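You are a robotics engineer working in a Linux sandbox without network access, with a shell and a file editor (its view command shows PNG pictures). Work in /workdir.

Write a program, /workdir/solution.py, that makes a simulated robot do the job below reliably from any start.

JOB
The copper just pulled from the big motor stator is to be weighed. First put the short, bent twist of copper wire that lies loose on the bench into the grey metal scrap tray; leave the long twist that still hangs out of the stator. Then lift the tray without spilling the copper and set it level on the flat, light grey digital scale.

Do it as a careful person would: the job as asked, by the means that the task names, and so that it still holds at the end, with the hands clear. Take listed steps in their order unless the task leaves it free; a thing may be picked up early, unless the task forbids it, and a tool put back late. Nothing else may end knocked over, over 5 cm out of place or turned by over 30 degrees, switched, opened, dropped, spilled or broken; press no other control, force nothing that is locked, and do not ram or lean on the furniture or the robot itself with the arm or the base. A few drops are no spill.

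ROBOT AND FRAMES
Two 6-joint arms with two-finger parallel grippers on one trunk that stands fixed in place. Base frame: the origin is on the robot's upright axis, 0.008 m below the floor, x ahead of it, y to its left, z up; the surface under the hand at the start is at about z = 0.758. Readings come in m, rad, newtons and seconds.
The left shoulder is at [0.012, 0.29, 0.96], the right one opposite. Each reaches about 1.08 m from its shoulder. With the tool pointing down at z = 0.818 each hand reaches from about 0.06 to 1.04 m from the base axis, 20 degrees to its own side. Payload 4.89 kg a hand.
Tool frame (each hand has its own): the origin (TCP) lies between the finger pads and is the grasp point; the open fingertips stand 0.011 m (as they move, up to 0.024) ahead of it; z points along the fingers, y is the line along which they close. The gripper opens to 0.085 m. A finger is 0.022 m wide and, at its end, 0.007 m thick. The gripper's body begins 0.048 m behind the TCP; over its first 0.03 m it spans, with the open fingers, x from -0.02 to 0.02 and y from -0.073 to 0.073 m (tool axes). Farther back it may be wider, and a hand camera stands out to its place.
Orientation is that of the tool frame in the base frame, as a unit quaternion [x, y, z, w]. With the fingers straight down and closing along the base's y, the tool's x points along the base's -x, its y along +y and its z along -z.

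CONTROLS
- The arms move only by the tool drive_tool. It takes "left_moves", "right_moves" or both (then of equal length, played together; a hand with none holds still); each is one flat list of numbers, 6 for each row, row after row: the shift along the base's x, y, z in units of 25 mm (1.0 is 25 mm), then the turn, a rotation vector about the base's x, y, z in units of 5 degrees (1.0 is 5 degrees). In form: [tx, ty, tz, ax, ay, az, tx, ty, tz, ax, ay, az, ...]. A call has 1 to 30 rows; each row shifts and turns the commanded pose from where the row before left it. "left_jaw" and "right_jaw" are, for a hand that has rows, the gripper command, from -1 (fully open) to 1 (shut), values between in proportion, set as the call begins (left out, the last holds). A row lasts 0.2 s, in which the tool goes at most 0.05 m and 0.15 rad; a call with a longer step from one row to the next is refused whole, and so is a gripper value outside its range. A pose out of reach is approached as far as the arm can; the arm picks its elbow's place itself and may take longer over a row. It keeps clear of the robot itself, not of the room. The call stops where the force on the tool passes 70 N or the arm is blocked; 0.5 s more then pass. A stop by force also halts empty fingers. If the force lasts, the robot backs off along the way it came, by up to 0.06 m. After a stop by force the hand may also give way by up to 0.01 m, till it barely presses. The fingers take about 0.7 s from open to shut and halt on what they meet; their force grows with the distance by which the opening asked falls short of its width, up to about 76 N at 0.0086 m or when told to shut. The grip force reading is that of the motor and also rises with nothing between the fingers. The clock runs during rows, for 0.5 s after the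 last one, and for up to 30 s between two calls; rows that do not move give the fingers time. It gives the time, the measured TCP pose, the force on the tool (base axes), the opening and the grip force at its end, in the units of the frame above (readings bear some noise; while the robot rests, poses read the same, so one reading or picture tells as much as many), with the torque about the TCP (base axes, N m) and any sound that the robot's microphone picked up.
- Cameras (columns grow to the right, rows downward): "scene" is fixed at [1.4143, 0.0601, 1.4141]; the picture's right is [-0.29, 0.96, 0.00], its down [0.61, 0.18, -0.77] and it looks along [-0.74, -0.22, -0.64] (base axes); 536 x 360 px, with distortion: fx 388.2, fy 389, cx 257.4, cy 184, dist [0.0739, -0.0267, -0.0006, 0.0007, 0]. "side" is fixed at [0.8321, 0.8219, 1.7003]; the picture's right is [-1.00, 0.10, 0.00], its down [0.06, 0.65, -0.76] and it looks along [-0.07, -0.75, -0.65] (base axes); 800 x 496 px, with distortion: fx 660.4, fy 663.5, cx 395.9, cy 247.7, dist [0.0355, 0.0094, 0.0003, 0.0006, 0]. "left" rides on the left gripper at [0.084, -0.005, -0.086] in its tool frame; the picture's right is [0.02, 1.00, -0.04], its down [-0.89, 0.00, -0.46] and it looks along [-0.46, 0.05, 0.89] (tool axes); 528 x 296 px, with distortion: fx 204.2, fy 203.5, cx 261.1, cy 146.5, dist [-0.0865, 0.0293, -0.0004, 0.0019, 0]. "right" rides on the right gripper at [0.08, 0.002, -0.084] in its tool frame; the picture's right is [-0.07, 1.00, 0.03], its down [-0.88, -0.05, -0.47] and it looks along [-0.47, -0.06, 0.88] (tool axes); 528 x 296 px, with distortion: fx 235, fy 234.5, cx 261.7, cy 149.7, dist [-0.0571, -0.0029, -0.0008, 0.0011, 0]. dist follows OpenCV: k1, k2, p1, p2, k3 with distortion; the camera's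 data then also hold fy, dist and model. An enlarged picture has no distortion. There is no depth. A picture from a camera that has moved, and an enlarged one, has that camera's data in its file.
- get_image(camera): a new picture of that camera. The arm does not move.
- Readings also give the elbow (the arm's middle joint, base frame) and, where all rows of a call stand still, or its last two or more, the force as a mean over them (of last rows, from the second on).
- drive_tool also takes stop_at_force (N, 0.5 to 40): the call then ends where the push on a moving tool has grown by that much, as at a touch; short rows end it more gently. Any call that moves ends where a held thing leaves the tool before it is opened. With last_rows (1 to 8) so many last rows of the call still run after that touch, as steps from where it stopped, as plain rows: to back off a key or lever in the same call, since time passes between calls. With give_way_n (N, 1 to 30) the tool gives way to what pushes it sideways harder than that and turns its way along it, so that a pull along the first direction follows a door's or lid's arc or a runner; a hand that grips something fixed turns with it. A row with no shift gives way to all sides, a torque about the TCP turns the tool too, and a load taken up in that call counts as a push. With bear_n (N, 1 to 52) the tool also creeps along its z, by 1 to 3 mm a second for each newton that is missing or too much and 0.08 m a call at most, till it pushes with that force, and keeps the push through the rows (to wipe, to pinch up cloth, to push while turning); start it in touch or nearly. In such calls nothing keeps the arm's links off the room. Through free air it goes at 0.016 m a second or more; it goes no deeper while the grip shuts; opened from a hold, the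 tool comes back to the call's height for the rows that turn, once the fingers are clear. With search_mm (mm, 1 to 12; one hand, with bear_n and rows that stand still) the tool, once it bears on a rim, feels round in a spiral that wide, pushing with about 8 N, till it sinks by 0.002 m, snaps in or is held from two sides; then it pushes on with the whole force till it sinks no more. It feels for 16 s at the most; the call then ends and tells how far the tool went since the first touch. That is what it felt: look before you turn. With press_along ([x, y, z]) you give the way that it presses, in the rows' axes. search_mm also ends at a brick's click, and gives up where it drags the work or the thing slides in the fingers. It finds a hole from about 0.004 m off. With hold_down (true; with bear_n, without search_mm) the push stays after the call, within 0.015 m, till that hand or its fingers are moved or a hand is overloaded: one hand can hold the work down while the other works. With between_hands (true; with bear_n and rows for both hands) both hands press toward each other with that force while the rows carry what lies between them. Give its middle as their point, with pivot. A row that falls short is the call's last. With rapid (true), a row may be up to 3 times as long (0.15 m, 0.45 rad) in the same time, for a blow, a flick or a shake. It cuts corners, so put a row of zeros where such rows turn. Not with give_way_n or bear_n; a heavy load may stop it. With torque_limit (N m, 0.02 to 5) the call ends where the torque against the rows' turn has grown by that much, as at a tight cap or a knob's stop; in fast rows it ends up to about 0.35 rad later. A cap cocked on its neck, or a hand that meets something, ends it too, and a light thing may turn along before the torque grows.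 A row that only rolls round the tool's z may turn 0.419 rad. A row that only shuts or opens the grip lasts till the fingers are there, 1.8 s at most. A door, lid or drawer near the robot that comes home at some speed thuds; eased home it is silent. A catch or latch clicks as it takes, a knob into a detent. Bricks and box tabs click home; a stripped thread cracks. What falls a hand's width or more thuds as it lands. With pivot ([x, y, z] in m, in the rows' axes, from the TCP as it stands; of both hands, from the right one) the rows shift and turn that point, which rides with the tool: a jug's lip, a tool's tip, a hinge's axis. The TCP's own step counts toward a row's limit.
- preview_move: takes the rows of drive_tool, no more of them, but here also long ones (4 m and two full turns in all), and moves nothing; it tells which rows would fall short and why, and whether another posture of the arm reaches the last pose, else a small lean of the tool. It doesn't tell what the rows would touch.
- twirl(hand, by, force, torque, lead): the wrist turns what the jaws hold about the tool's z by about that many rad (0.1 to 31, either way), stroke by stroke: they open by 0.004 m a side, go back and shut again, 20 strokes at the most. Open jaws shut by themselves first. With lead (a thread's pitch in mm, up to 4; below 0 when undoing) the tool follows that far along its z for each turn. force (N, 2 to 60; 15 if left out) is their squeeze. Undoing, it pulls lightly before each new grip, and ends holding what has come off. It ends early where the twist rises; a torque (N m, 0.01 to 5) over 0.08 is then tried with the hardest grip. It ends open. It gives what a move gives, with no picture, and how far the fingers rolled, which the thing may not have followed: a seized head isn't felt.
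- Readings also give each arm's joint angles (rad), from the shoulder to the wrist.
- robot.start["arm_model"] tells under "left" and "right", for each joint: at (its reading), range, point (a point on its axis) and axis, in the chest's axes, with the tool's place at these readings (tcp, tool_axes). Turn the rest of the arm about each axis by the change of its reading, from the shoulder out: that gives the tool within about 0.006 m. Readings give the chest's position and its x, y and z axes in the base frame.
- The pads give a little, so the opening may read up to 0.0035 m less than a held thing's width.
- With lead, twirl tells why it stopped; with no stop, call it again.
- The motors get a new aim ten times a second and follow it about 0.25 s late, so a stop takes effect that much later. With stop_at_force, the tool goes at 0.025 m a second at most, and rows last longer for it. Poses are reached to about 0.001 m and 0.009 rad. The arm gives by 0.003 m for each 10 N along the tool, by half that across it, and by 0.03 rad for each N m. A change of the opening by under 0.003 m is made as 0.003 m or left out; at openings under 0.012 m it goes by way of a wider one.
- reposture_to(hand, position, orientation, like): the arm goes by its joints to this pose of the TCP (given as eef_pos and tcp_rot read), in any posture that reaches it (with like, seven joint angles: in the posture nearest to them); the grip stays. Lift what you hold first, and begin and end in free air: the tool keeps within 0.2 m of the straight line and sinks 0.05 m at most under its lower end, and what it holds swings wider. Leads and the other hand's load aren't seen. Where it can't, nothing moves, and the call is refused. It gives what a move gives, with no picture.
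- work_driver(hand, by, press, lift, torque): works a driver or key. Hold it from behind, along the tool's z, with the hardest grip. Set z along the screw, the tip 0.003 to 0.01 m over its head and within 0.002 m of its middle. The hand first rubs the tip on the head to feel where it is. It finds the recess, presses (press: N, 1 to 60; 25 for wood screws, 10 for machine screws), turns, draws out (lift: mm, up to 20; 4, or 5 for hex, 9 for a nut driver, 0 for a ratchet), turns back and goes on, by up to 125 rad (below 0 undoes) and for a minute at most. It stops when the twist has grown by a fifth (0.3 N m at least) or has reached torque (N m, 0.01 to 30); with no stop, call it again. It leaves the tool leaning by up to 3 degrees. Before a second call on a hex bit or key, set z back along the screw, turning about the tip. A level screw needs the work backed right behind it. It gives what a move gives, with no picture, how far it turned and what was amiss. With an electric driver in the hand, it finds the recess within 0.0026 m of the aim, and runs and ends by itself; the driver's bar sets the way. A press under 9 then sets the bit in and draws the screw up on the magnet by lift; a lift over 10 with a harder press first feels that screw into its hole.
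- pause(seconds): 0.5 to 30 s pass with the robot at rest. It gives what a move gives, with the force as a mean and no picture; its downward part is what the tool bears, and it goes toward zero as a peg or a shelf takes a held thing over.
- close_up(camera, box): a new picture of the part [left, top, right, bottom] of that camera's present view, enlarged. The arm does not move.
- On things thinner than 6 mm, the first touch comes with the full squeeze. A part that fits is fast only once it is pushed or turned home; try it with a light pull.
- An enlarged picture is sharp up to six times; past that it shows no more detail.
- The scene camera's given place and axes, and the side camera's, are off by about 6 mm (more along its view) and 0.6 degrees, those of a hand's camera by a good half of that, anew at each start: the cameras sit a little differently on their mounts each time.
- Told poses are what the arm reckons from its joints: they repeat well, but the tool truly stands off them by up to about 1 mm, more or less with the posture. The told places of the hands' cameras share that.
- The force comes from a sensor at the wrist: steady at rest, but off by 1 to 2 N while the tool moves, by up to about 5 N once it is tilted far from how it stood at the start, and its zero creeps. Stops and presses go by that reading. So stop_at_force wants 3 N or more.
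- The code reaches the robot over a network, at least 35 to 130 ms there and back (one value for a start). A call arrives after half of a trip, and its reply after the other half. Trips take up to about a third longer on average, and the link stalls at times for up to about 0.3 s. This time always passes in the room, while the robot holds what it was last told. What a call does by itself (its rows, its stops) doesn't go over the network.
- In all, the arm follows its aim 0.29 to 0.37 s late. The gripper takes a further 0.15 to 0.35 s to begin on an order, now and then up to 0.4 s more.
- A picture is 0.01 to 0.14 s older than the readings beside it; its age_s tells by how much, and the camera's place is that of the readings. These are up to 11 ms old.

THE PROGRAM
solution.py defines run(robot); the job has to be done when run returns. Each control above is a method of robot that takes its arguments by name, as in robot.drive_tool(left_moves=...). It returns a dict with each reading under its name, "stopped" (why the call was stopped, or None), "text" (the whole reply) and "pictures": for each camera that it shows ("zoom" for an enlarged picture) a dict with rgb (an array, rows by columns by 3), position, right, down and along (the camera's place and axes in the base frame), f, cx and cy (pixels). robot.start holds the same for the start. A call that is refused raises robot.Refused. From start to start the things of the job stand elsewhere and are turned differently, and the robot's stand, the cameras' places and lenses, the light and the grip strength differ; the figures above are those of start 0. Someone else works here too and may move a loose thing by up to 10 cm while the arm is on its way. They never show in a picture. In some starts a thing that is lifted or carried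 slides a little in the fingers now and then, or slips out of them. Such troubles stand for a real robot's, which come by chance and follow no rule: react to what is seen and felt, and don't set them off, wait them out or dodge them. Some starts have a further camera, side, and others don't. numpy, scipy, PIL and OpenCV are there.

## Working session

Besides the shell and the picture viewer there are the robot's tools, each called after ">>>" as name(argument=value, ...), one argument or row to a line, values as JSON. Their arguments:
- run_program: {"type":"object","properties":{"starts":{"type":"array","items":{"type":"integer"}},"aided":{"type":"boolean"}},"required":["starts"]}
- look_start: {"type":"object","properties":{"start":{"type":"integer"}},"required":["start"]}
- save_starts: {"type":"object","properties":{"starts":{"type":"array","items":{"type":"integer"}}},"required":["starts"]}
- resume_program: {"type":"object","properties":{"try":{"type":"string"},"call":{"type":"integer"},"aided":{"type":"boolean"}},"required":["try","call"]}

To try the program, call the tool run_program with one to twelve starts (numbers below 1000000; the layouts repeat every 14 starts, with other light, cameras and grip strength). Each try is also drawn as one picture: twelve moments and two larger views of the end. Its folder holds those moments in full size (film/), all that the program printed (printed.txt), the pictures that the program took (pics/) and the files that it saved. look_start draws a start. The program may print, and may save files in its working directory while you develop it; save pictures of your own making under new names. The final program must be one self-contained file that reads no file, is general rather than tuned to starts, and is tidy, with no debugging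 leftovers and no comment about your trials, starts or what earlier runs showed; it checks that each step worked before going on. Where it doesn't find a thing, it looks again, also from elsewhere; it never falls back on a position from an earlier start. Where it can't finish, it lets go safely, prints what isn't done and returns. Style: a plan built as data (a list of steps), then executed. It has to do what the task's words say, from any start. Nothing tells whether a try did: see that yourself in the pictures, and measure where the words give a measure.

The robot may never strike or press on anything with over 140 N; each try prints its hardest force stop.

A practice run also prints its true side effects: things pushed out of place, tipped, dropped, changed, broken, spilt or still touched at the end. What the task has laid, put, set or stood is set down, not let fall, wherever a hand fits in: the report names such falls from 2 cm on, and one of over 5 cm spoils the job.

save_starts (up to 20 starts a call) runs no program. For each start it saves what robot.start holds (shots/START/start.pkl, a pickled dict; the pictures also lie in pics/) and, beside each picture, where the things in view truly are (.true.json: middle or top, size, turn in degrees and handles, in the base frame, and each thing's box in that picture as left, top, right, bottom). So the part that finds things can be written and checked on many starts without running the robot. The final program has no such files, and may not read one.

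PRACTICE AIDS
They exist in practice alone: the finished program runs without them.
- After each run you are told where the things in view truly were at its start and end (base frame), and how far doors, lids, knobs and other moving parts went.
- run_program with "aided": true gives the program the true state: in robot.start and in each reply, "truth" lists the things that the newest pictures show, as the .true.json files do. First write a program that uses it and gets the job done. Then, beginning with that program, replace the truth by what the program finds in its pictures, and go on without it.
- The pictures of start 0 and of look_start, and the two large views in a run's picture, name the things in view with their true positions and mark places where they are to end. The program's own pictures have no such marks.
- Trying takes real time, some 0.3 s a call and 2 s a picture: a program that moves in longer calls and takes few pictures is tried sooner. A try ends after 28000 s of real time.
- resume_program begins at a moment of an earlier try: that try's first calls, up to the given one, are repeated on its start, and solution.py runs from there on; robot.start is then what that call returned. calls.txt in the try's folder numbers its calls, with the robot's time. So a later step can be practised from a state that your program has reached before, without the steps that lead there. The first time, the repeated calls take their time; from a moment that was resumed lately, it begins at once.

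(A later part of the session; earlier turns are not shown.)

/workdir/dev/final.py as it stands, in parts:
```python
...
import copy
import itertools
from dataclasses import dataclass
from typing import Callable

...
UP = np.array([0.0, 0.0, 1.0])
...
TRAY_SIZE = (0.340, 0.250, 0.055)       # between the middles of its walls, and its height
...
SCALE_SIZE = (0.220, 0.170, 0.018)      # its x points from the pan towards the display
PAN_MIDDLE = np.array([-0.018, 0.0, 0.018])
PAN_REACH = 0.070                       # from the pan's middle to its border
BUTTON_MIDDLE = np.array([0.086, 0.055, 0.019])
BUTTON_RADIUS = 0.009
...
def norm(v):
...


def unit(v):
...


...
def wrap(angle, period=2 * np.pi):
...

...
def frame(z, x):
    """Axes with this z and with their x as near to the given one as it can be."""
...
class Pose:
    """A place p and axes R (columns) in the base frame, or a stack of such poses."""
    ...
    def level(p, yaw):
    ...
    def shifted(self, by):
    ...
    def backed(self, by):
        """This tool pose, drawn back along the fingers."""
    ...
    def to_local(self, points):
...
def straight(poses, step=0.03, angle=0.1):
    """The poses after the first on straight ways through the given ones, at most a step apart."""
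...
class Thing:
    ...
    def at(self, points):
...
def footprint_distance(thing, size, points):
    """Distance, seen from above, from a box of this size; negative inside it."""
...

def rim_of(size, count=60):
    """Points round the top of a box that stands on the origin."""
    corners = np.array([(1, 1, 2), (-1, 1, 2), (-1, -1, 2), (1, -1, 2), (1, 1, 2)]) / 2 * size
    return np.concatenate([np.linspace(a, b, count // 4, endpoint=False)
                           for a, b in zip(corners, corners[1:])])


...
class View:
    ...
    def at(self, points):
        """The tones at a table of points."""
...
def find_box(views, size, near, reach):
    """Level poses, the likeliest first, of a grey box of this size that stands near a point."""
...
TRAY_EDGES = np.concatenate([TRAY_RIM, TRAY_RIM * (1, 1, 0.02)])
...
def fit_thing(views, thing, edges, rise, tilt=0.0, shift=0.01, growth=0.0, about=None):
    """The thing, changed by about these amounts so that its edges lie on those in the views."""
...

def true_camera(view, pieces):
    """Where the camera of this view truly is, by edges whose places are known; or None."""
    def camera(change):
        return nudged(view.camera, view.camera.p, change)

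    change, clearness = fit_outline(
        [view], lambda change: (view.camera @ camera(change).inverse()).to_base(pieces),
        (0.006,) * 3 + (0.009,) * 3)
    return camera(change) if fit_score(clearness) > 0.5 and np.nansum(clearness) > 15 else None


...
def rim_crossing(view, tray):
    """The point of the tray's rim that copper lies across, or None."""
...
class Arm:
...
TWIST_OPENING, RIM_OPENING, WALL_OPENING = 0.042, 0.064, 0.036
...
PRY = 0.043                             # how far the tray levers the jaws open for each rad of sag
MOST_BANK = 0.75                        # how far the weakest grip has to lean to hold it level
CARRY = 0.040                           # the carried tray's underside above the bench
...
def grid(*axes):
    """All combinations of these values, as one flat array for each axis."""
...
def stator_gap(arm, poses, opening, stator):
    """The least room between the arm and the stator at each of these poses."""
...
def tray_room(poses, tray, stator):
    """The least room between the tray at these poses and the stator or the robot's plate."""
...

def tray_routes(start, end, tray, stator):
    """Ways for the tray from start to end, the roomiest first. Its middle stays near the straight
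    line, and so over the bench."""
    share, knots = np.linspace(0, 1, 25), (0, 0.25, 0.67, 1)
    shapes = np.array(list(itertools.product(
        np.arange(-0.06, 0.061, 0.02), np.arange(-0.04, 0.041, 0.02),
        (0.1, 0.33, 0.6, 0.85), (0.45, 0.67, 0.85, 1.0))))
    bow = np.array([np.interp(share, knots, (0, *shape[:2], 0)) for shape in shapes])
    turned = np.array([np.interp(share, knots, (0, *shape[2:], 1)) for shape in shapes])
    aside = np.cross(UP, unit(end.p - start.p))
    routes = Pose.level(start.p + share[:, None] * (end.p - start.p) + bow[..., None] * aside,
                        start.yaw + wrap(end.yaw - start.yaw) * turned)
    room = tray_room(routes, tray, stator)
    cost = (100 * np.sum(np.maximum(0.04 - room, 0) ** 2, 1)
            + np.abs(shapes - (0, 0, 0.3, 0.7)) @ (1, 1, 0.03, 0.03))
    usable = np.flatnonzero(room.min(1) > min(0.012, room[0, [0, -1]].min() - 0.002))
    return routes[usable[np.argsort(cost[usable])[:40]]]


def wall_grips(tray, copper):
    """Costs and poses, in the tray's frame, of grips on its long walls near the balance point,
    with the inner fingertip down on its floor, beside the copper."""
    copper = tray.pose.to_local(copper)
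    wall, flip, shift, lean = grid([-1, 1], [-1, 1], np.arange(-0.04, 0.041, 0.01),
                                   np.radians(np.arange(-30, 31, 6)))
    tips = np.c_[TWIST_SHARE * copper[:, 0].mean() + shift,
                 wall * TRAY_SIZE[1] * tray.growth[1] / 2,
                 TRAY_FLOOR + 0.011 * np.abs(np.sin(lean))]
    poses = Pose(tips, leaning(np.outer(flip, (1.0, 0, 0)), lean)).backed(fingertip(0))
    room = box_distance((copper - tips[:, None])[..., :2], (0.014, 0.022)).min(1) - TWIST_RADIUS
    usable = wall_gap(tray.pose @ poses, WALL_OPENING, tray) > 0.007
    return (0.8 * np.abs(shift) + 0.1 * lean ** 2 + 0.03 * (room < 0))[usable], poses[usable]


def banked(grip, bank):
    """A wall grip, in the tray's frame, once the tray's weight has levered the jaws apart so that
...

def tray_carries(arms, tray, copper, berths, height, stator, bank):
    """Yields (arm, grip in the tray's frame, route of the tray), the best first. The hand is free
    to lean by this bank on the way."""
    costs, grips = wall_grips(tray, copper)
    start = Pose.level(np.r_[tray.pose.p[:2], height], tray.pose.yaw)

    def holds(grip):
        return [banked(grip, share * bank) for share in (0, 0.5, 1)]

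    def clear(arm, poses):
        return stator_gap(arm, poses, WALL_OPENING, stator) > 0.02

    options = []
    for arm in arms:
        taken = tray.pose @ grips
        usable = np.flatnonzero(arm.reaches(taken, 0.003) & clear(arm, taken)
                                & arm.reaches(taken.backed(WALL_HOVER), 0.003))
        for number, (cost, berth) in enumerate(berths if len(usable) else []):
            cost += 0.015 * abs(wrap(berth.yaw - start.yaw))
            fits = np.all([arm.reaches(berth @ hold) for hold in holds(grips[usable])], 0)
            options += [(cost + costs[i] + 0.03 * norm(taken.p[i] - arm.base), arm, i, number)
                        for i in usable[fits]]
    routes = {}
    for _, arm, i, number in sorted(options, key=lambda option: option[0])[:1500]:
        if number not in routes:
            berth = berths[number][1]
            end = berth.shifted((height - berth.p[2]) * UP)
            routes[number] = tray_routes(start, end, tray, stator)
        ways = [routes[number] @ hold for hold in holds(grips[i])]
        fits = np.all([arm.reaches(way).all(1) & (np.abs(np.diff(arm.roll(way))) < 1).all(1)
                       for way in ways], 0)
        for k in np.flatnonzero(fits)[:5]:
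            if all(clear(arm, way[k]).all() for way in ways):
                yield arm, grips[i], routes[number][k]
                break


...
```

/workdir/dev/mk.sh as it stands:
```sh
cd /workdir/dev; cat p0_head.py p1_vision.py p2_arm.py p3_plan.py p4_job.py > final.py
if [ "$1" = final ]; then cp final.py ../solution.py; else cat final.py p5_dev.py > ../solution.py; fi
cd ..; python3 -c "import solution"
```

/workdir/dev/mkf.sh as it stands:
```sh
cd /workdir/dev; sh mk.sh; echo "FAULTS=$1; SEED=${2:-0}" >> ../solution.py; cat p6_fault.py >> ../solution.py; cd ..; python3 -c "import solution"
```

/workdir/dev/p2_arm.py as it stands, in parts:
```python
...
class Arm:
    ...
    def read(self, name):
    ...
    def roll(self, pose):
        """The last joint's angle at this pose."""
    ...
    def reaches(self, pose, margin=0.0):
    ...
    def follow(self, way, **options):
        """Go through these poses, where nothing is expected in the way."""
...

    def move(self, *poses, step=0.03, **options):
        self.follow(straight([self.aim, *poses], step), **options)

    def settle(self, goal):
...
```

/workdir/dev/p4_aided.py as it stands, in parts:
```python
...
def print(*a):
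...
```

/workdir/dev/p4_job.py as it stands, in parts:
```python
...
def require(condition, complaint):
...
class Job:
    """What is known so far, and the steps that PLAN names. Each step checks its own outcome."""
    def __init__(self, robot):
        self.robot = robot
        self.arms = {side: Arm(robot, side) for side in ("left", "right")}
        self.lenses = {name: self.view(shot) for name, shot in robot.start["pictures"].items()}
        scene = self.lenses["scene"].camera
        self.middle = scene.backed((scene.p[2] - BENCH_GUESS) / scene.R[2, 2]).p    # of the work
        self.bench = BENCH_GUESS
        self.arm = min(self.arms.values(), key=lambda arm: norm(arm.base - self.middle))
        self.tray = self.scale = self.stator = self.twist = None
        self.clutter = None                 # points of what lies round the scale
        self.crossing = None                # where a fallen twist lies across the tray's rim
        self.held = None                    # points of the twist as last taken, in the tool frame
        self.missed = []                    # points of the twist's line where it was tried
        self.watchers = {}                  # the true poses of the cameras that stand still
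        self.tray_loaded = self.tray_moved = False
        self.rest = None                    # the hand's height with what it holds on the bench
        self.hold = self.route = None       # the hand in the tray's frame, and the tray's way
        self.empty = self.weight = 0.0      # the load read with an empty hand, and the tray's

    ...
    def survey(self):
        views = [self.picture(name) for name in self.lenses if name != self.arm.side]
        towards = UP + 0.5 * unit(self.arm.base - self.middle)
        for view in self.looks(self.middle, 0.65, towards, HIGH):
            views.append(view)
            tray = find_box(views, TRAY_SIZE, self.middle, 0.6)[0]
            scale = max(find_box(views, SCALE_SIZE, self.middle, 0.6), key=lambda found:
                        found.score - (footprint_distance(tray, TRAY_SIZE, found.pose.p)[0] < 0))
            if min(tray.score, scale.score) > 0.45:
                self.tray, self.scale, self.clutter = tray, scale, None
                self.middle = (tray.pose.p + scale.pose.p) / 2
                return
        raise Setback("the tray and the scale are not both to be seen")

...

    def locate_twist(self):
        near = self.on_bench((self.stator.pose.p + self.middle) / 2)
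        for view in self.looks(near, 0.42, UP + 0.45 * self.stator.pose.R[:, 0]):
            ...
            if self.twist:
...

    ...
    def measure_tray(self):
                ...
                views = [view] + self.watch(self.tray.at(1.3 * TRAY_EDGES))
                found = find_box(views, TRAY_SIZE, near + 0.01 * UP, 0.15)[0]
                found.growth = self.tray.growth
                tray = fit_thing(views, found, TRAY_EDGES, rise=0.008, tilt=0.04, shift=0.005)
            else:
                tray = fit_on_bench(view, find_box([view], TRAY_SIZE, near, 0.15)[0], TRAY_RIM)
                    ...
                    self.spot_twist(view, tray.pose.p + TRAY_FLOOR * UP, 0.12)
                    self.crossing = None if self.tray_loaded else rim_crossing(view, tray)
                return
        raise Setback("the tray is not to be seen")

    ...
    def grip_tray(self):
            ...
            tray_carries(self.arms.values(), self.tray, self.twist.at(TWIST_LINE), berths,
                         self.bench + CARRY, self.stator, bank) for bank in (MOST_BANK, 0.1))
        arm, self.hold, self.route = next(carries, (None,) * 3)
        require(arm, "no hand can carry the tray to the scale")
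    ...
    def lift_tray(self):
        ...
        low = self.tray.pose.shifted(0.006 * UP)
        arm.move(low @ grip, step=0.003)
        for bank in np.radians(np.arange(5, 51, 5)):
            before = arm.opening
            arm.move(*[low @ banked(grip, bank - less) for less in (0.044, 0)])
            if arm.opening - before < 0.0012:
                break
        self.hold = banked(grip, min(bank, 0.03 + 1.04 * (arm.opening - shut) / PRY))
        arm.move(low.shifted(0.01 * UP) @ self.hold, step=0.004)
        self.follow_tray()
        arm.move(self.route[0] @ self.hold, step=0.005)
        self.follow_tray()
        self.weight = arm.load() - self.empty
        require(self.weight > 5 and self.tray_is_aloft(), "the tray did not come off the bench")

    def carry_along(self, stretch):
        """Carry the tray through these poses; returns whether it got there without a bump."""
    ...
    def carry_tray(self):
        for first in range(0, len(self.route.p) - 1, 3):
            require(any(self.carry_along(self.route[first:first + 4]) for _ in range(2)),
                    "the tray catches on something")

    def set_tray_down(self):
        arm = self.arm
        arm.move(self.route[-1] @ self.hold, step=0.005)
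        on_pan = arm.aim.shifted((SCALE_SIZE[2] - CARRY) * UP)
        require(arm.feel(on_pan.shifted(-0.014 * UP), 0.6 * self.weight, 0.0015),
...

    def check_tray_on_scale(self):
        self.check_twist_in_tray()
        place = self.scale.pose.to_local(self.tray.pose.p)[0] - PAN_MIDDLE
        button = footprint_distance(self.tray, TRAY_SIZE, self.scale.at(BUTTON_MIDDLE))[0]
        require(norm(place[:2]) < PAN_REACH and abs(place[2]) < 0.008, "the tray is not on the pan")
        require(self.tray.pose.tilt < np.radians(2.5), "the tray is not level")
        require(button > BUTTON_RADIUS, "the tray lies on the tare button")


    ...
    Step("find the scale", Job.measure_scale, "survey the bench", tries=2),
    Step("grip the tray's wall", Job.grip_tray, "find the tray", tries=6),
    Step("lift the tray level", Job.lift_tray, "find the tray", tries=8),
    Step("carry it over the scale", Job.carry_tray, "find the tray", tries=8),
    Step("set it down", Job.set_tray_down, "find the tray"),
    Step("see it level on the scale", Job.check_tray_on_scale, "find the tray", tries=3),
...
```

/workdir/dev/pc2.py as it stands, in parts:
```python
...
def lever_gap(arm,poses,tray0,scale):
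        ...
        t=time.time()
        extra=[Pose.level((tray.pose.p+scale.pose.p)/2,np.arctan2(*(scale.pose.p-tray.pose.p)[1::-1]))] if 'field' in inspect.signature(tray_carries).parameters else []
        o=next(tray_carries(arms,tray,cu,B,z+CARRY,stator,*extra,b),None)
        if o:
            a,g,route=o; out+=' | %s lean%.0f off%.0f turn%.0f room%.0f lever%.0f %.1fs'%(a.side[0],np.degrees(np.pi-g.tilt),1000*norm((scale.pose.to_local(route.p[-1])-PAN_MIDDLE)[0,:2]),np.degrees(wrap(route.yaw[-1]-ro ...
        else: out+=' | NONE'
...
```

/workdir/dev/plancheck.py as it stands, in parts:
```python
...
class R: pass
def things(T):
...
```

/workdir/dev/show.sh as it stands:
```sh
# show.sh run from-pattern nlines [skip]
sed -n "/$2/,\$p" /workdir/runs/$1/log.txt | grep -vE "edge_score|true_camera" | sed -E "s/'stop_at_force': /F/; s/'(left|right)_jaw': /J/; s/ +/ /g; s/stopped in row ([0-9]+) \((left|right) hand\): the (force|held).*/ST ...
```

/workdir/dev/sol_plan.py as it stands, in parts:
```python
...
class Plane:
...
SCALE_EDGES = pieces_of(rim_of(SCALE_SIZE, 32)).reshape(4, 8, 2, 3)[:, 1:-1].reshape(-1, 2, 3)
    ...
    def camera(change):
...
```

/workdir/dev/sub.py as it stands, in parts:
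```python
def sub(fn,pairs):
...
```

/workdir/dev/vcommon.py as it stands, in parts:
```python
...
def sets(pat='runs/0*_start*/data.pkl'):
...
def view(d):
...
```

```bash
cd /workdir/dev; cat > /tmp/ed3.py <<'EOF'
import sys,re; sys.path.insert(0,'/workdir/dev')
from sub import sub
s=open('p3_plan.py').read()
a=s.index('def tray_routes('); b=s.index('def wall_grips(')
s=s[:a]+'''def tray_route(start, end, tray, stator, lane):
    """The smoothest way for the tray that leaves it room and keeps its middle near the lane's
    line, and so over the bench; or None. It is the cheapest path through a lattice of poses."""
    along, swing = end.p - start.p, wrap(end.yaw - start.yaw)
    share = np.linspace(0, 1, 2 * int(max(norm(along) / 0.06, abs(swing) / 0.3)) + 3)[:, None]

    def poses(shapes):
        return Pose.level(start.p + share * along + shapes[..., :1] * np.cross(UP, unit(along)),
                          start.yaw + shapes[..., 1] * swing)

    shapes = np.transpose(grid(np.linspace(-0.07, 0.07, 15), np.linspace(0, 1, 21)))
    lattice = poses(shapes[:, None])
    squeeze = (np.maximum(0.04 - tray_room(lattice, tray, stator), 0) ** 2
               + 4 * np.maximum(np.abs(lane.to_local(lattice.p)[..., 1]) - 0.045, 0) ** 2)
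    strides = norm((shapes[:, None] - shapes) * (0.5, 0.06 * swing)) ** 2
    totals, origins = 1000 * norm(shapes), []
    for cost in squeeze.T[1:]:
        origins.append((totals + strides).argmin(1))
        totals = (totals + strides).min(1) + cost
    path = [np.argmin(norm(shapes - (0, 1)))]
    for origin in reversed(origins):
        path.insert(0, origin[path[0]])
    shapes = shapes[path]
    shapes[1:-1] = (shapes[:-2] + 2 * shapes[1:-1] + shapes[2:]) / 4
    room = tray_room(poses(shapes), tray, stator)
    return poses(shapes) if room.min() > min(0.012, room[[0, -1]].min() - 0.002) else None


'''+s[b:]
a=s.index('    routes = {}\n')
s=s[:a]+'''    for _, arm, i, number in sorted(options, key=lambda option: option[0])[:1500]:
        route = route_to(number)
        if route is not None and all(free(arm, route @ hold) for hold in holds(grips[i])):
            yield arm, grips[i], route


'''
open('p3_plan.py','w').write(s)
sub('p3_plan.py',[('''def tray_carries(arms, tray, copper, berths, height, stator, bank):
    """Yields (arm, grip in the tray's frame, route of the tray), the best first. The hand is free
    to lean by this bank on the way."""
    costs, grips = wall_grips(tray, copper)
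    start = Pose.level(np.r_[tray.pose.p[:2], height], tray.pose.yaw)
''','''def tray_carries(arms, tray, copper, berths, height, stator, lane, bank):
    """Yields (arm, grip in the tray's frame, route of the tray), the best first. The hand is free
    to lean by this bank on the way, and its wrist stays out of the tools beyond the lane's end."""
    costs, grips = wall_grips(tray, copper)

    @functools.cache
    def route_to(number):
        start, end = (Pose.level(np.r_[pose.p[:2], height], pose.yaw)
                      for pose in (tray.pose, berths[number][1]))
        return tray_route(start, end, tray, stator, lane)
'''),
('''        return stator_gap(arm, poses, WALL_OPENING, stator) > 0.02
''','''        return ((stator_gap(arm, poses, WALL_OPENING, stator) > 0.02)
                & (lane.to_local(poses.backed(0.2).p)[:, 0] < 0.12))

    def free(arm, way):
        return np.abs(np.diff(arm.roll(way))).max() < 1 and all(arm.reaches(way) & clear(arm, way))
'''),
("berth.yaw - start.yaw","berth.yaw - tray.pose.yaw")])
sub('p0_head.py',[("import itertools\n","import functools\nimport itertools\n"),
("from dataclasses import dataclass\n","from dataclasses import dataclass, replace\n"),
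("PAN_REACH = 0.070                       # from the pan's middle to its border\n","PAN_REACH = 0.060                       # a tray this near the pan's middle stands firm on it\n")])
sub('p4_job.py',[("""        self.clutter = None                 #""","""        self.lane = None                    # a frame at the scale, its x leading on from the tray
        self.clutter = None                 #"""),
("""                self.middle = (tray.pose.p + scale.pose.p) / 2
""","""                if not self.tray_moved:
                    self.middle = (tray.pose.p + scale.pose.p) / 2
                    self.lane = Pose(scale.pose.p, frame(UP, scale.pose.p - tray.pose.p))
"""),
("self.tray_loaded = self.tray_moved = False","self.tray_loaded = self.tray_moved = self.tray_placed = False"),
("""                         self.bench + CARRY, self.stator, bank) for bank in (MOST_BANK, 0.1))
""","""                         self.bench + CARRY, self.stator, self.lane, bank)
            for bank in (self.bank, 0.1))
"""),
("""        self.empty = self.weight""","""        self.bank = MOST_BANK               # how far the hand has to lean to hold the tray level
        self.empty = self.weight"""),
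("""                found = find_box(views, TRAY_SIZE, near + 0.01 * UP, 0.15)[0]
                found.growth = self.tray.growth
                tray = fit_thing(views, found, TRAY_EDGES, rise=0.008, tilt=0.04, shift=0.005)
""","""                tray = find_moved_tray(views, self.tray, near)
"""),
("""                    self.crossing = None if self.tray_loaded else rim_crossing(view, tray)
""","""                    self.crossing = None if self.tray_loaded else rim_crossing(view, tray)
                    self.tray_placed = self.tray_loaded and stands_on_pan(tray, self.scale)
"""),
("""    def locate_twist(self):""","""    def tray_is_placed(self):
        return self.tray_placed

    def locate_twist(self):"""),
("""        arm.move(low @ grip, step=0.003)
""","""        arm.ease(low @ grip, 0.003)
"""),
("""            arm.move(*[low @ banked(grip, bank - less) for less in (0.044, 0)])
""","""            arm.ease(low @ banked(grip, bank))
"""),
("""        self.hold = banked(grip, min(bank, 0.03 + 1.04 * (arm.opening - shut) / PRY))
        arm.move(low.shifted(0.01 * UP) @ self.hold, step=0.004)
""","""        self.hold = banked(grip, min(bank, 0.03 + 1.04 * (arm.opening - shut) / PRY))
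        arm.ease(low.shifted(0.01 * UP) @ self.hold, 0.004)
"""),
("        arm.move(self.route[0] @ self.hold, step=0.005)\n","        arm.ease(self.route[0] @ self.hold)\n"),
(""""the tray did not come off the bench")
""",""""the tray did not come off the bench")
        self.bank = bank
"""),
("        arm.move(self.route[-1] @ self.hold, step=0.005)\n","        arm.ease(self.route[-1] @ self.hold)\n"),
("len(self.route.p) - 1, 3)","len(self.route.p) - 1, 2)"),("first:first + 4]","first + 1:first + 3]"),
("""        place = self.scale.pose.to_local(self.tray.pose.p)[0] - PAN_MIDDLE
        button = footprint_distance(self.tray, TRAY_SIZE, self.scale.at(BUTTON_MIDDLE))[0]
        require(norm(place[:2]) < PAN_REACH and abs(place[2]) < 0.008, "the tray is not on the pan")
        require(self.tray.pose.tilt < np.radians(2.5), "the tray is not level")
        require(button > BUTTON_RADIUS, "the tray lies on the tare button")
""","""        require(self.tray_placed, "the tray is not level on the pan and clear of the tare button")
"""),
("""Job.grip_tray, "find the tray", tries=6""","""Job.grip_tray, "find the tray", Job.tray_is_placed, tries=6"""),
("""Job.lift_tray, "find the tray", tries""","""Job.lift_tray, "find the tray", Job.tray_is_placed, tries"""),
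("""Job.carry_tray, "find the tray", tries""","""Job.carry_tray, "find the tray", Job.tray_is_placed, tries"""),
("""Job.set_tray_down, "find the tray")""","""Job.set_tray_down, "find the tray", Job.tray_is_placed)"""),
])
sub('p2_arm.py',[('''    def move(self, *poses, step=0.03, **options):
        self.follow(straight([self.aim, *poses], step), **options)
''','''    def move(self, *poses, step=0.03):
        self.follow(straight([self.aim, *poses], step))

    def ease(self, goal, step=0.005):
        """Move a load slowly, and stop if it or the arm meets anything."""
        self.follow(straight([self.aim, goal], step, 0.045), stop_at_force=20)
''')])
sub('p1_vision.py',[('''def true_camera(''','''def find_moved_tray(views, tray, near):
    """The tray near a point of the bench, where it may stand on something or lean on it."""
    guesses = (find_box(views, TRAY_SIZE, near + rise * UP, 0.15)[0]
               for rise in np.linspace(0, SCALE_SIZE[2], 3))
    fits = (fit_thing(views, replace(tray, pose=guess.pose), TRAY_EDGES, rise=0.006, tilt=0.04,
                      shift=0.005) for guess in guesses)
    return max(fits, key=lambda fit: fit.score)


def true_camera(''')])
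sub('p0_head.py',[('''def rim_of(''','''def stands_on_pan(tray, scale):
    """Whether the tray stands level on the scale's pan and keeps off its tare button."""
    place = scale.pose.to_local(tray.pose.p)[0] - PAN_MIDDLE
    return (norm(place[:2]) < PAN_REACH and abs(place[2]) < 0.008 and tray.pose.tilt < 0.04
            and footprint_distance(tray, TRAY_SIZE, scale.at(BUTTON_MIDDLE))[0] > BUTTON_RADIUS)


def rim_of(''')])
sub('pc2.py',[("extra=[Pose.level((tray.pose.p+scale.pose.p)/2,np.arctan2(*(scale.pose.p-tray.pose.p)[1::-1]))] if 'field' in inspect.signature(tray_carries).parameters else []","extra=[Pose(scale.pose.p,frame(UP,scale.pose.p-tray.pose.p))]"),
("room%.0f lever%.0f","room%.0f v%.0f lever%.0f"),("1000*lever_gap(","1000*np.abs(tray.pose.to_local(route.p)[:,1]).max(),1000*lever_gap(")])
EOF
python3 /tmp/ed3.py; sh mk.sh; awk 'length>100' final.py; python3 --version; python3 pc2.py
```

```text
Python 3.13.15
0 | l lean6 off32 turn-53 room34 v76 lever344 0.2s | l lean6 off32 turn-53 room34 v76 lever321 0.2s | l lean6 off32 turn-53 room34 v76 lever298 0.2s
1 | r lean0 off32 turn-66 room25 v59 lever295 0.2s | r lean0 off32 turn-66 room25 v59 lever251 0.2s | r lean0 off32 turn-66 room25 v59 lever193 0.2s
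2 | r lean0 off32 turn-57 room30 v64 lever304 0.2s | r lean0 off32 turn-57 room30 v64 lever251 0.2s | r lean0 off32 turn-57 room30 v64 lever192 0.2s
3 | r lean0 off39 turn-65 room23 v66 lever308 0.2s | r lean0 off39 turn-65 room23 v66 lever245 0.2s | r lean0 off39 turn-65 room23 v66 lever194 0.2s
4 | l lean0 off32 turn-60 room30 v61 lever335 0.2s | l lean0 off32 turn-60 room30 v61 lever311 0.2s | l lean0 off32 turn-60 room30 v61 lever289 0.2s
5 | r lean12 off32 turn-59 room32 v66 lever290 0.2s | r lean12 off32 turn-59 room32 v66 lever240 0.2s | r lean12 off32 turn-59 room32 v66 lever179 0.2s
6 | l lean0 off32 turn-54 room36 v73 lever339 0.2s | l lean0 off32 turn-54 room36 v73 lever316 0.2s | l lean0 off32 turn-54 room36 v73 lever293 0.2s
7 | l lean6 off32 turn-56 room33 v65 lever323 0.2s | l lean6 off32 turn-56 room33 v65 lever300 0.2s | l lean6 off32 turn-56 room33 v65 lever277 0.2s
8 | r lean0 off32 turn-47 room37 v77 lever311 0.2s | r lean0 off32 turn-47 room37 v77 lever253 0.2s | r lean0 off32 turn-47 room37 v77 lever200 0.2s
9 | l lean0 off32 turn-48 room39 v77 lever340 0.2s | l lean0 off32 turn-48 room39 v77 lever317 0.2s | l lean0 off32 turn-48 room39 v77 lever295 0.2s
10 | l lean12 off32 turn-73 room27 v67 lever335 0.8s | l lean12 off32 turn-68 room30 v67 lever327 0.7s | l lean6 off32 turn-68 room30 v67 lever304 0.3s
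11 | l lean12 off32 turn-69 room30 v62 lever334 0.2s | l lean12 off32 turn-69 room30 v62 lever310 0.2s | l lean12 off32 turn-69 room30 v62 lever287 0.2s
12 | l lean0 off32 turn-51 room33 v73 lever341 0.2s | l lean0 off32 turn-51 room33 v73 lever318 0.2s | l lean0 off32 turn-51 room33 v73 lever296 0.2s
13 | l lean0 off32 turn-66 room28 v64 lever345 0.2s | l lean0 off32 turn-66 room28 v64 lever321 0.2s | l lean0 off32 turn-66 room28 v64 lever298 0.2s
```

```bash
cd /workdir/dev; cat > v13.py <<'EOF'
from vcommon import *
def tt(T):
    t=T['copper scrap tray']; return t
for name,D in list(sets('runs/020_start1[01]5/data.pkl'))+list(sets('runs/019_start11[56]/data.pkl')):
    W={}; tray=None
    for i,d in enumerate(D):
        if d['tag'].startswith("grip the tray") and d['cam'] not in W and len(W)<3:
            T={}
            for e in D[:i+1]: T.update(e['T'])
            tray,scale,_,_,z=things(T); W[d['cam']]=true_camera(view(d),np.concatenate([tray.at(TRAY_EDGES),scale.at(SCALE_EDGES)]))
        if len(W)==3 and d['tag'] in('find the tray','see it level on the scale') and d['cam'] not in W and i+3<len(D) and D[i+1]['cam'] in W:
            vs=[view(e) for e in D[i:i+4]]
            for v,e in zip(vs[1:],D[i+1:]): v.camera=W[e['cam']]
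            if '115' in name: vs[0].camera=vs[0].camera.shifted(vs[0].camera.R[:,:2]@[.0041,.0092])
            t=D[i+3]['T']['copper scrap tray']; near=np.r_[t['centre'][:2],z]+(.013,.007,0)
            old=fit_thing(vs,find_box(vs,TRAY_SIZE,near+.01*UP,.15)[0],TRAY_EDGES,rise=.008,tilt=.04,shift=.005); t0=time.time()
            new=find_moved_tray(vs,tray,near)
            print(name,d['n'],t['tilt'],*['%s t%.1f s%.2f'%(((r.at(np.array([0,0,.0275]))[0]-t['centre'])*1000).round(),np.degrees(r.pose.tilt),r.score) for r in(old,new)],'%.1fs'%(time.time()-t0))
EOF
python3 v13.py
```

```text
020_start115 114 0 [0. 5. 3.] t0.5 s0.55 [0. 1. 0.] t0.4 s0.67 5.2s
020_start115 167 0 [0. 0. 1.] t0.6 s0.67 [0. 0. 1.] t0.5 s0.67 5.3s
020_start115 208 0 [0. 1. 0.] t0.5 s0.65 [0. 1. 0.] t0.5 s0.65 5.2s
020_start115 297 0 [  1. -18.  -7.] t0.4 s0.51 [-2.  3. -2.] t1.1 s0.61 5.4s
020_start115 335 0 [-2.  0. -4.] t1.7 s0.62 [-4.  1. -9.] t0.6 s0.62 5.3s
020_start115 372 0 [ 1. -0.  1.] t0.4 s0.62 [ 1. -1.  1.] t0.4 s0.62 5.3s
020_start115 409 0 [-1.  0. -3.] t1.5 s0.61 [ 2. -0.  1.] t0.2 s0.63 5.2s
020_start115 446 0 [-1. -0. -3.] t1.3 s0.61 [ 2. -1.  0.] t0.2 s0.63 5.2s
020_start115 483 0 [-2. -0. -4.] t1.5 s0.60 [ 1. -1.  1.] t0.2 s0.63 5.3s
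020_start115 529 0 [-2. -0. -4.] t1.4 s0.60 [ 1. -1.  1.] t0.2 s0.63 5.4s
020_start115 592 0 [-4.  1. -9.] t1.3 s0.62 [1. 1. 1.] t0.3 s0.63 5.5s
020_start115 658 0 [-5. -0. -7.] t0.9 s0.62 [ 1. -0.  1.] t0.2 s0.62 5.2s
019_start115 122 3 [ 1. -1. -1.] t3.0 s0.62 [ 1. -1. -1.] t3.0 s0.63 5.0s
019_start115 165 4 [-0. -0. -1.] t3.8 s0.64 [-0.  0. -1.] t3.7 s0.64 5.2s
019_start115 221 0 [-1.  0. -0.] t0.2 s0.60 [-1.  0. -0.] t0.2 s0.60 5.1s
019_start115 263 0 [-0.  0. -0.] t0.2 s0.61 [-1.  0. -1.] t0.2 s0.61 5.5s
019_start115 318 4 [-1. -0. -0.] t4.1 s0.66 [-0. -1. -1.] t4.2 s0.66 5.6s
019_start115 391 4 [-2. -1. -1.] t4.2 s0.64 [-2. -1. -1.] t4.2 s0.64 5.4s
019_start115 478 0 [ 1. -0.  0.] t0.1 s0.60 [2. 0. 1.] t0.1 s0.61 5.1s
```

```bash
cd /workdir/dev; sed -i 's/abs(place\[2\]) < 0.008/abs(place[2]) < 0.012/' p0_head.py; sh mk.sh
```

```text
(no output)
```

>>> run_program(
  starts=[115,101,6,108],
  aided=true,
)

```text
start 115: the program ran to its end; ended at 394 s after 250 calls; force stops 0; side effects: none; picture: runs/021_start115/film.png
truly, at the start (base frame, m): pulled copper coil middle [0.444, -0.881, 0.76]; copper scrap tray top [0.69, -0.746, 0.753], turned -180.0 degrees; copper scrap tray middle [0.69, -0.746, 0.779], turned -180.0 degrees; scrap scale pan top [0.208, -0.718, 0.769], turned -104.0 degrees; scrap scale middle [0.19, -0.713, 0.76], turned -104.0 degrees
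truly, at the end (base frame, m): pulled copper coil middle [0.247, -0.703, 0.781]; copper scrap tray top [0.239, -0.721, 0.771], turned 105.0 degrees; copper scrap tray middle [0.239, -0.721, 0.797], turned 105.0 degrees; scrap scale pan top [0.208, -0.718, 0.769], turned -104.0 degrees
truly, parts that move: press lever turns from 0 (shut) to 100 (open) degrees: -0 at the start, -0 to -0 on the way, -0 at the end; scrap scale tare button slides from 0 (shut) to 2 (open) mm: -0 at the start, -0 to -0 on the way, -0 at the end
carry it over the scale: the hand does not bear the tray
carry it over the scale: the hand does not bear the tray
Done: the twist is in the tray, and the tray is level on the scale.

start 101: the program ran to its end; ended at 306 s after 192 calls; force stops 0; side effects: none; picture: runs/021_start101/film.png
truly, at the start (base frame, m): pulled copper coil middle [0.444, -0.882, 0.76]; copper scrap tray top [0.69, -0.746, 0.753], turned -180.0 degrees; copper scrap tray middle [0.69, -0.746, 0.779], turned -180.0 degrees; scrap scale pan top [0.208, -0.718, 0.769], turned -104.0 degrees; scrap scale middle [0.19, -0.713, 0.76], turned -104.0 degrees; scrap scale tare button middle [0.093, -0.745, 0.77], slid to -0.0 (shut 0.0, open 0.002); steel bar middle [0.336, -0.84, 0.756], turned -102.0 degrees
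truly, at the end (base frame, m): pulled copper coil middle [0.259, -0.704, 0.781]; copper scrap tray top [0.241, -0.714, 0.771], turned 115.0 degrees; copper scrap tray middle [0.241, -0.714, 0.797], turned 115.0 degrees; scrap scale pan top [0.208, -0.718, 0.769], turned -104.0 degrees
truly, parts that move: scrap scale tare button slides from 0 (shut) to 2 (open) mm: -0 at the start, -0 to -0 on the way, -0 at the end; press lever turns from 0 (shut) to 100 (open) degrees: -0 at the start, -0 to -0 on the way, -0 at the end
carry it over the scale: the hand does not bear the tray
Done: the twist is in the tray, and the tray is level on the scale.

start 6: the program ran to its end; ended at 293 s after 204 calls; force stops 0; side effects: none; picture: runs/021_start6/film.png
truly, at the start (base frame, m): pulled copper coil middle [0.904, 0.363, 0.753]; copper scrap tray top [0.773, 0.612, 0.746], turned -91.0 degrees; copper scrap tray middle [0.773, 0.612, 0.772], turned -91.0 degrees; scrap scale pan top [0.722, 0.146, 0.762], turned -2.0 degrees; press lever middle [0.709, -0.207, 0.923], turned to -0.0 degrees (shut 0.0, open 100.0)
truly, at the end (base frame, m): pulled copper coil middle [0.696, 0.182, 0.774]; copper scrap tray top [0.704, 0.173, 0.764], turned -145.0 degrees; copper scrap tray middle [0.704, 0.173, 0.79], turned -145.0 degrees; scrap scale pan top [0.722, 0.146, 0.762], turned -2.0 degrees; press lever middle [0.709, -0.207, 0.923], turned to -0.0 degrees (shut 0.0, open 100.0)
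truly, parts that move: press lever turns from 0 (shut) to 100 (open) degrees: -0 at the start, -0 to -0 on the way, -0 at the end; scrap scale tare button slides from 0 (shut) to 2 (open) mm: -0 at the start, -0 to -0 on the way, -0 at the end
lift the tray level: the tray did not come off the bench
Done: the twist is in the tray, and the tray is level on the scale.

start 108: the program ran to its end; ended at 225 s after 144 calls; force stops 0; side effects: none; picture: runs/021_start108/film.png
truly, at the start (base frame, m): pulled copper coil middle [0.388, 0.888, 0.752]; copper scrap tray top [0.123, 0.979, 0.746], turned -47.0 degrees; copper scrap tray middle [0.123, 0.979, 0.771], turned -47.0 degrees; scrap scale pan top [0.411, 0.62, 0.761], turned 30.0 degrees; press ram middle [0.691, 0.256, 0.845], slid to -0.0 (shut 0.0, open 0.038); press lever middle [0.637, 0.339, 0.922], turned to -0.0 degrees (shut 0.0, open 100.0); scrap scale tare button middle [0.51, 0.558, 0.762], slid to -0.0 (shut 0.0, open 0.002); scrap scale middle [0.42, 0.604, 0.752], turned 30.0 degrees; flat screwdriver middle [0.577, 0.614, 0.755], turned 106.0 degrees; bolt and nut middle [0.648, 0.405, 0.751], turned -74.0 degrees; rubber sealing ring middle [0.669, 0.483, 0.746], turned -47.0 degrees; bolt and nut middle [0.681, 0.425, 0.751], turned -69.0 degrees; 21 mm shim ring middle [0.659, 0.581, 0.745], turned -57.0 degrees; bolt and nut middle [0.715, 0.439, 0.751], turned -64.0 degrees
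truly, at the end (base frame, m): pulled copper coil middle [0.369, 0.638, 0.773]; copper scrap tray top [0.381, 0.632, 0.764], turned -120.0 degrees; copper scrap tray middle [0.381, 0.632, 0.789], turned -120.0 degrees; scrap scale pan top [0.411, 0.62, 0.761], turned 30.0 degrees; press lever middle [0.637, 0.339, 0.922], turned to -0.0 degrees (shut 0.0, open 100.0)
truly, parts that move: press ram slides from 0 (shut) to 38 (open) mm: -0 at the start, -0 to -0 on the way, -0 at the end; press lever turns from 0 (shut) to 100 (open) degrees: -0 at the start, -0 to -0 on the way, -0 at the end; scrap scale tare button slides from 0 (shut) to 2 (open) mm: -0 at the start, -0 to -0 on the way, -0 at the end
Done: the twist is in the tray, and the tray is level on the scale.
```

```bash
cd /workdir/dev; sh show.sh 021_start6 "STEP lift the" 24 | cut -c1-135; for n in 115 101; do sh show.sh 021_start$n "STEP lift the" 300 | grep -B5 -A3 SETBACK | cut -c1-135; done;  python3 stats.py 021 | sed -E 's/sv .* tr /tr /' | cut -c1-130
```

```text
STEP lift the tray level
 86 t138 3 {F20} [0.6486 0.6109 0.7757] lean0 w 0.0027 16.9 [1.1 -0.7 -5.9] 
 87 t139 2 {F20} [0.6481 0.6109 0.7758] lean4 w 0.0051 19.0 [-0.3 -0.6 -8.8] 
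 88 t140 2 {F20} [0.6478 0.6105 0.775] lean8 w 0.0086 20.2 [-0.6 -1.1 -9.1] 
 89 t141 2 {F20} [0.6477 0.6104 0.7765] lean14 w 0.0133 17.7 [-0.6 -0.6 -9.2] 
 90 t142 2 {F20} [0.647 0.6107 0.7771] lean18 w 0.0172 17.7 [-1.0 -0.7 -8.7] 
 91 t144 2 {F20} [0.647 0.6107 0.7773] lean23 w 0.0203 17.6 [-0.9 -0.6 -10.1] 
 92 t145 2 {F20} [0.6464 0.6105 0.7776] lean28 w 0.025 17.0 [-1.2 -0.6 -9.5] 
 93 t146 2 {F20} [0.6457 0.6107 0.7783] lean33 w 0.0285 19.5 [-1.6 -0.4 -9.9] 
 94 t147 2 {F20} [0.6448 0.6105 0.7793] lean37 w 0.0308 20.8 [-1.4 -0.6 -11.0] 
 95 t148 2 {F20} [0.6436 0.6103 0.7798] lean42 w 0.0308 21.0 [-1.7 -1.2 -10.0] 
 96 t150 3 {F20} [0.6441 0.611 0.7919] lean40 w 0.0308 20.4 [-1.7 -0.5 -9.6] 
 fit_thing [0.7727 0.6111 0.7492] y89.9 t2.3 s0.79 ERR [ 1. -1. 1.] tt 2 low 0.744
 100 t153 6 {F20} [0.6444 0.611 0.8215] lean42 w 0.0324 21.0 [-1.9 -0.2 -9.1] 
 fit_thing [0.7712 0.6116 0.762 ] y89.9 t7.8 s0.78 ERR [ 1. -0. 1.] tt 8 low 0.744
 104 pause [-2.0 -0.3 -9.1] [0.1 0.7 0.0] 0.0312 20.9
SETBACK lift the tray level the tray did not come off the bench
 105 pause [-2.3 -0.3 -9.2] [0.07 0.64 0.01] 0.0312 21.0
 106 t160 19 {F10.6} [0.6431 0.6104 0.7916] lean43 w 0.0238 21.2 [-1.9 -0.7 -5.4] STOP14 force
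 107 t162 3 {J-0.03} [0.6444 0.6107 0.7915] lean42 w 0.0437 0.0 [-1.8 -0.7 0.9] 
 108 t165 11 {} [0.6444 0.6107 0.9038] lean42 w 0.0437 0.0 [-1.9 -0.6 -0.1] 
STEP find the tray
 110 t167 7 {} [0.7817 0.6589 1.0907] lean18 w 0.0437 0.1 [-0.9 -0.5 0.3] 
 111 t169 3 {J-1.0} [0.7821 0.6594 1.0914] lean18 w 0.085 0.0 [-0.8 -0.4 0.5] 
 fit_thing [ 0.69 -0.7475 0.792 ] y0.4 t0.9 s0.76 ERR [-1. -0. -1.] tt 1 low 0.79
 104 pause [-0.4 1.3 -12.0] [1.4 -0.06 0.01] 0.03 20.1
STEP carry it over the scale
 105 t186 6 {F6} [0.6833 -0.6135 0.8241] lean39 w 0.0196 20.1 [-2.3 4.7 -7.9] STOP3 force
 106 pause [-2.4 5.0 -7.7] [0.51 -0.08 -0.14] 0.0192 20.4
SETBACK carry it over the scale the hand does not bear the tray
 107 pause [-2.5 4.9 -7.7] [0.52 -0.11 -0.13] 0.0192 20.7
 108 t190 17 {F8.9} [0.6836 -0.6124 0.8127] lean41 w 0.0172 20.9 [0.3 1.2 -8.0] STOP6 force
 109 t193 3 {J0.12} [0.6835 -0.6124 0.813] lean41 w 0.0372 0.1 [0.1 0.5 -0.2] 
--
 fit_thing [ 0.6812 -0.7462 0.7909] y-1.5 t0.1 s0.76 ERR [-1. -0. -1.] tt 1 low 0.79
 154 pause [0.0 0.9 -12.5] [1.38 -0.06 -0.02] 0.0312 21.0
STEP carry it over the scale
 155 t261 6 {F6} [0.6556 -0.596 0.8272] lean41 w 0.0 15.8 [-0.6 1.2 -0.5] STOP5 force
 156 pause [-2.1 1.5 8.3] [-0.06 -0.09 0.0] 0.0 16.1
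SETBACK carry it over the scale the hand does not bear the tray
 157 pause [-2.4 2.0 8.2] [-0.12 -0.13 0.03] 0.0 16.4
 158 t266 8 {} [0.655 -0.5969 0.907] lean38 w 0.0 15.5 [-0.9 1.1 -0.1] 
STEP find the tray
 102 t182 6 {F6} [0.5931 -0.5847 0.8216] lean14 w 0.0129 33.6 [0.7 0.4 -11.7] 
 103 pause [0.5 0.7 -11.4] [1.39 -0.08 0.0] 0.0129 33.5
 fit_thing [ 0.5807 -0.7108 0.7896] y-5.9 t0.6 s0.78 ERR [-0. 0. 1.] tt 0 low 0.788
 107 t186 6 {F6} [0.5632 -0.5812 0.8266] lean17 w 0.014 0.1 [-0.1 -0.4 1.4] STOP5 force
 108 pause [0.4 -0.8 4.7] [-0.01 -0.04 0.02] 0.0035 33.5
SETBACK carry it over the scale the hand does not bear the tray
 109 pause [0.8 -0.2 6.4] [0.06 0.43 -0.09] 0.0035 33.3
 110 t189 18 {F4.0} [0.5637 -0.5831 0.8253] lean14 w 0.0031 32.8 [1.5 -0.2 0.6] STOP2 force
 111 t191 3 {J0.46} [0.5637 -0.5831 0.8253] lean14 w 0.0226 0.1 [0.2 0.4 -0.1] 
101 G33 tr 0.43 tw 0.85 0.79 ov 0.54 sc 0.89 ooo trk 0.75 0.75 0.77 0.58 cu - 0.90 e [13 19 10] t 4 btn 12 off 33 pv 0 ['carry it 
108 G56 tr 0.91 tw 0.83 0.76 ov 0.56 sc 0.90 ooo trk 0.80 0.79 0.78 0.78 cu - 0.90 e [4 2 6] t 3 btn 14 off 32 pv 0 
115 G17 tr 0.52 tw 0.85 0.73 ov 0.47 sc 0.90 ooo trk 0.73 0.70 0.74 0.57 cu - 0.92 e [ 9 17  7] t 6 btn 11 off 31 pv 0 ['carry it 
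6 G17 tr 0.49 tw 0.87 0.78 ov 0.64 sc 0.88 ooo trk 0.82 0.78 0.75 0.78 cu - 0.92 e [ 6 20 10] t 8 btn 13 off 32 pv 0 ['lift the tr
```

```bash
cd /workdir/dev; for n in 115 101 6 108; do sh show.sh 021_start$n "STEP lift the" 400 | awk '/^STEP/{p=($0~/find the tray|see it level/)} p' | grep -E "fit_thing|STEP" | sed -E 's/fit_thing \[[^]]*\] y[-0-9.]+//; s/ low.*//; s/ERR//' | tr -d '\n' | sed 's/STEP/\n/g'; done; echo; sh show.sh 021_start108 "STEP lift the" 48 | grep -v pause | cut -c1-110
```

```text
 find the tray  t3.0 s0.63  [-0. 1. 0.] tt 3  t3.0 s0.63  [-1. 0. 0.] tt 3  t3.0 s0.63  [-0. 0. 0.] tt 3
 find the tray  t0.2 s0.66  [-2. 0. -0.] tt 0  t0.3 s0.66  [-1. 0. -0.] tt 0  t1.3 s0.52  [-5. 1. 7.] tt 0
 see it level on the scale  t1.1 s0.64  [-4. 2. -5.] tt 0  t0.5 s0.57  [ 1. -17. -6.] tt 0  t1.1 s0.64  [-4. 2. -5.] tt 0
 find the tray  t0.4 s0.75  [-1. -1. -0.] tt 0  t0.4 s0.75  [-1. -1. -0.] tt 0  t3.0 s0.43  [ 0. 19. 7.] tt 0
 see it level on the scale  t0.8 s0.58  [-13. -8. -10.] tt 0  t0.9 s0.69  [-3. -2. 0.] tt 0  t0.1 s0.71  [ 1. -0. 1.] tt 0
 find the tray  t0.1 s0.77  [ 0. -1. 0.] tt 0  t0.1 s0.77  [ 0. -1. 0.] tt 0  t0.6 s0.49  [ 2. -20. 10.] tt 0
 see it level on the scale  t0.3 s0.78  [ 0. -1. 1.] tt 0  t0.3 s0.78  [ 0. -1. 1.] tt 0  t0.3 s0.79  [ 0. -1. 1.] tt 0
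 see it level on the scale  t0.2 s0.78  [ 0. -0. 0.] tt 0  t0.2 s0.78  [ 0. -0. 0.] tt 0  t0.2 s0.78  [ 0. -0. 0.] tt 0
STEP lift the tray level
 81 t154 3 {F20} [0.0302 0.8968 0.7758] lean12 w 0.0028 56.6 [-1.0 -2.6 -6.7] 
 82 t155 2 {F20} [0.0301 0.8964 0.7745] lean12 w 0.0032 56.7 [-0.9 -4.7 -11.9] 
 83 t156 3 {F20} [0.03 0.8973 0.7846] lean12 w 0.0032 57.0 [0.1 -1.1 -12.8] 
 fit_thing [0.1248 0.9803 0.753 ] y132.9 t1.3 s0.79 ERR [2. 1. 0.] tt 1 low 0.75
 87 t159 6 {F20} [0.0287 0.8961 0.816] lean12 w 0.0032 57.3 [0.6 -0.2 -12.2] 
 fit_thing [0.1245 0.9809 0.7926] y133.0 t2.2 s0.81 ERR [2. 0. 0.] tt 3 low 0.787
STEP carry it over the scale
 92 t163 5 {F6} [0.0357 0.8533 0.8111] lean11 w 0.0032 56.9 [0.1 0.4 -12.5] 
 fit_thing [0.1408 0.9244 0.7828] y125.6 t0.3 s0.81 ERR [2. 0. 0.] tt 1 low 0.781
 97 t168 6 {F6} [0.0598 0.8048 0.8122] lean12 w 0.0032 56.7 [-0.1 0.2 -11.8] 
 fit_thing [0.1645 0.8755 0.7832] y125.5 t0.1 s0.82 ERR [2. 1. 1.] tt 0 low 0.782
 102 t173 6 {F6} [0.0921 0.7601 0.813] lean12 w 0.0032 57.1 [0.1 0.2 -12.2] 
 fit_thing [0.1971 0.8314 0.7837] y125.6 t0.0 s0.80 ERR [1. 0. 0.] tt 0 low 0.783
 107 t178 6 {F6} [0.123 0.7189 0.8125] lean12 w 0.0032 56.9 [0.5 -0.5 -12.2] 
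 fit_thing [0.2289 0.7882 0.7833] y124.6 t0.3 s0.82 ERR [1. 0. 1.] tt 0 low 0.782
 112 t183 5 {F6} [0.1475 0.6876 0.8126] lean11 w 0.0032 56.6 [-0.2 0.0 -12.2] 
 fit_thing [0.2593 0.7453 0.778 ] y118.6 t0.2 s0.78 ERR [0. 0. 1.] tt 0 low 0.776
 117 t187 5 {F6} [0.1642 0.6703 0.8173] lean11 w 0.0032 56.9 [0.3 0.4 -11.9] 
 fit_thing [0.2877 0.6972 0.784 ] y103.8 t0.3 s0.82 ERR [1. 0. 2.] tt 1 low 0.781
 122 t191 6 {F6} [0.2081 0.6807 0.8165] lean11 w 0.0032 56.6 [0.3 -0.4 -11.6] 
 fit_thing [0.3335 0.6652 0.7823] y84.4 t0.1 s0.83 ERR [ 0. -1. 1.] tt 0 low 0.78
 127 t197 8 {F6} [0.2739 0.6999 0.8176] lean11 w 0.0032 56.8 [0.4 0.1 -12.1] 
 fit_thing [0.3823 0.6355 0.7833] y60.2 t0.0 s0.82 ERR [ 1. -0. 2.] tt 0 low 0.781
STEP set it down
 132 t201 1 {F20} [0.273 0.6977 0.8169] lean12 w 0.0032 56.8 [0.7 0.2 -11.9] 
 133 t205 25 {F7.32} [0.273 0.698 0.7971] lean12 w 0.0032 56.6 [1.1 0.7 -12.0] STOP17 force
 134 t206 3 {J0.45} [0.2742 0.6974 0.797] lean12 w 0.0228 0.0 [1.0 0.3 -0.2] 
 135 t209 10 {} [0.2744 0.6968 0.9026] lean12 w 0.0228 0.0 [0.7 0.6 -0.7] 
STEP see it level on the scale
 137 t213 11 {} [0.4356 0.6433 1.0851] lean19 w 0.0228 0.1 [0.3 0.7 -0.4] 
 138 t215 3 {J-1.0} [0.4356 0.6433 1.0852] lean19 w 0.0851 0.1 [0.5 0.6 -0.3] 
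 find_box [0.3738 0.6375 0.7432] y60.0 t0.0 s0.41 ; [0.0338 0.3815 0.7432] y88.0 t0.0 g1.000 s0.10 
 fit_thing [0.3813 0.6319 0.7617] y59.8 t0.2 s0.78 ERR [ 0. -0. 0.] tt 0 low 0.761
 find_box [0.3778 0.6375 0.7522] y60.0 t0.0 s0.54 ; [0.0498 0.5095 0.7522] y72.0 t0.0 g1.000 s0.08 
 fit_thing [0.3814 0.6319 0.7617] y59.8 t0.2 s0.78 ERR [ 0. -0. 0.] tt 0 low 0.761
 find_box [0.3818 0.6335 0.7612] y60.0 t0.0 s0.71 ; [0.3458 0.5695 0.7612] y60.0 t0.0 g1.000 s0.24 
 fit_thing [0.3814 0.6318 0.7616] y59.8 t0.2 s0.78 ERR [ 0. -0. 0.] tt 0 low 0.761
 find_twist [0.3734 0.6399 0.7647] y13.0 t0.0 s0.90 
```

```bash
cd /workdir/dev; grep -n "PLAN\[" p6_fault.py; sed -n '/^PLAN/,/^]/p' p4_job.py | cut -c1-60 | nl -v-1; sh mkf.sh "[dict(late='tray',no_side=1),dict(late='scale',no_side=1),dict(mid='tray',late='scale'),dict(mid='tray',late='tray')]"
```

```text
30:_belief(PLAN[11],'late',('tray','scale')); _belief(PLAN[6],'mid',('tray',))
    -1	PLAN = [
     0	    Step("raise the hands", Job.raise_hands),
     1	    Step("survey the bench", Job.survey, tries=2),
     2	    Step("find the stator", Job.locate_stator, tries=2),
     3	    Step("find the tray", Job.measure_tray, "survey the benc
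     4	    Step("find the loose twist", Job.locate_twist, "find the
     5	    Step("grip the twist", Job.grip_twist, "find the tray", 
     6	    Step("bring it over the tray", Job.carry_twist, "find th
     7	    Step("lay it in the tray", Job.lay_twist, "find the tray
     8	    Step("true the hand's camera", Job.true_hand_camera, "fi
     9	    Step("see the twist in the tray", Job.check_twist_in_tra
    10	    Step("find the scale", Job.measure_scale, "survey the be
    11	    Step("grip the tray's wall", Job.grip_tray, "find the tr
    12	    Step("lift the tray level", Job.lift_tray, "find the tra
    13	    Step("carry it over the scale", Job.carry_tray, "find th
    14	    Step("set it down", Job.set_tray_down, "find the tray", 
    15	    Step("see it level on the scale", Job.check_tray_on_scal
    16	    Step("take the hand away", Job.withdraw, tries=2),
    17	]
```

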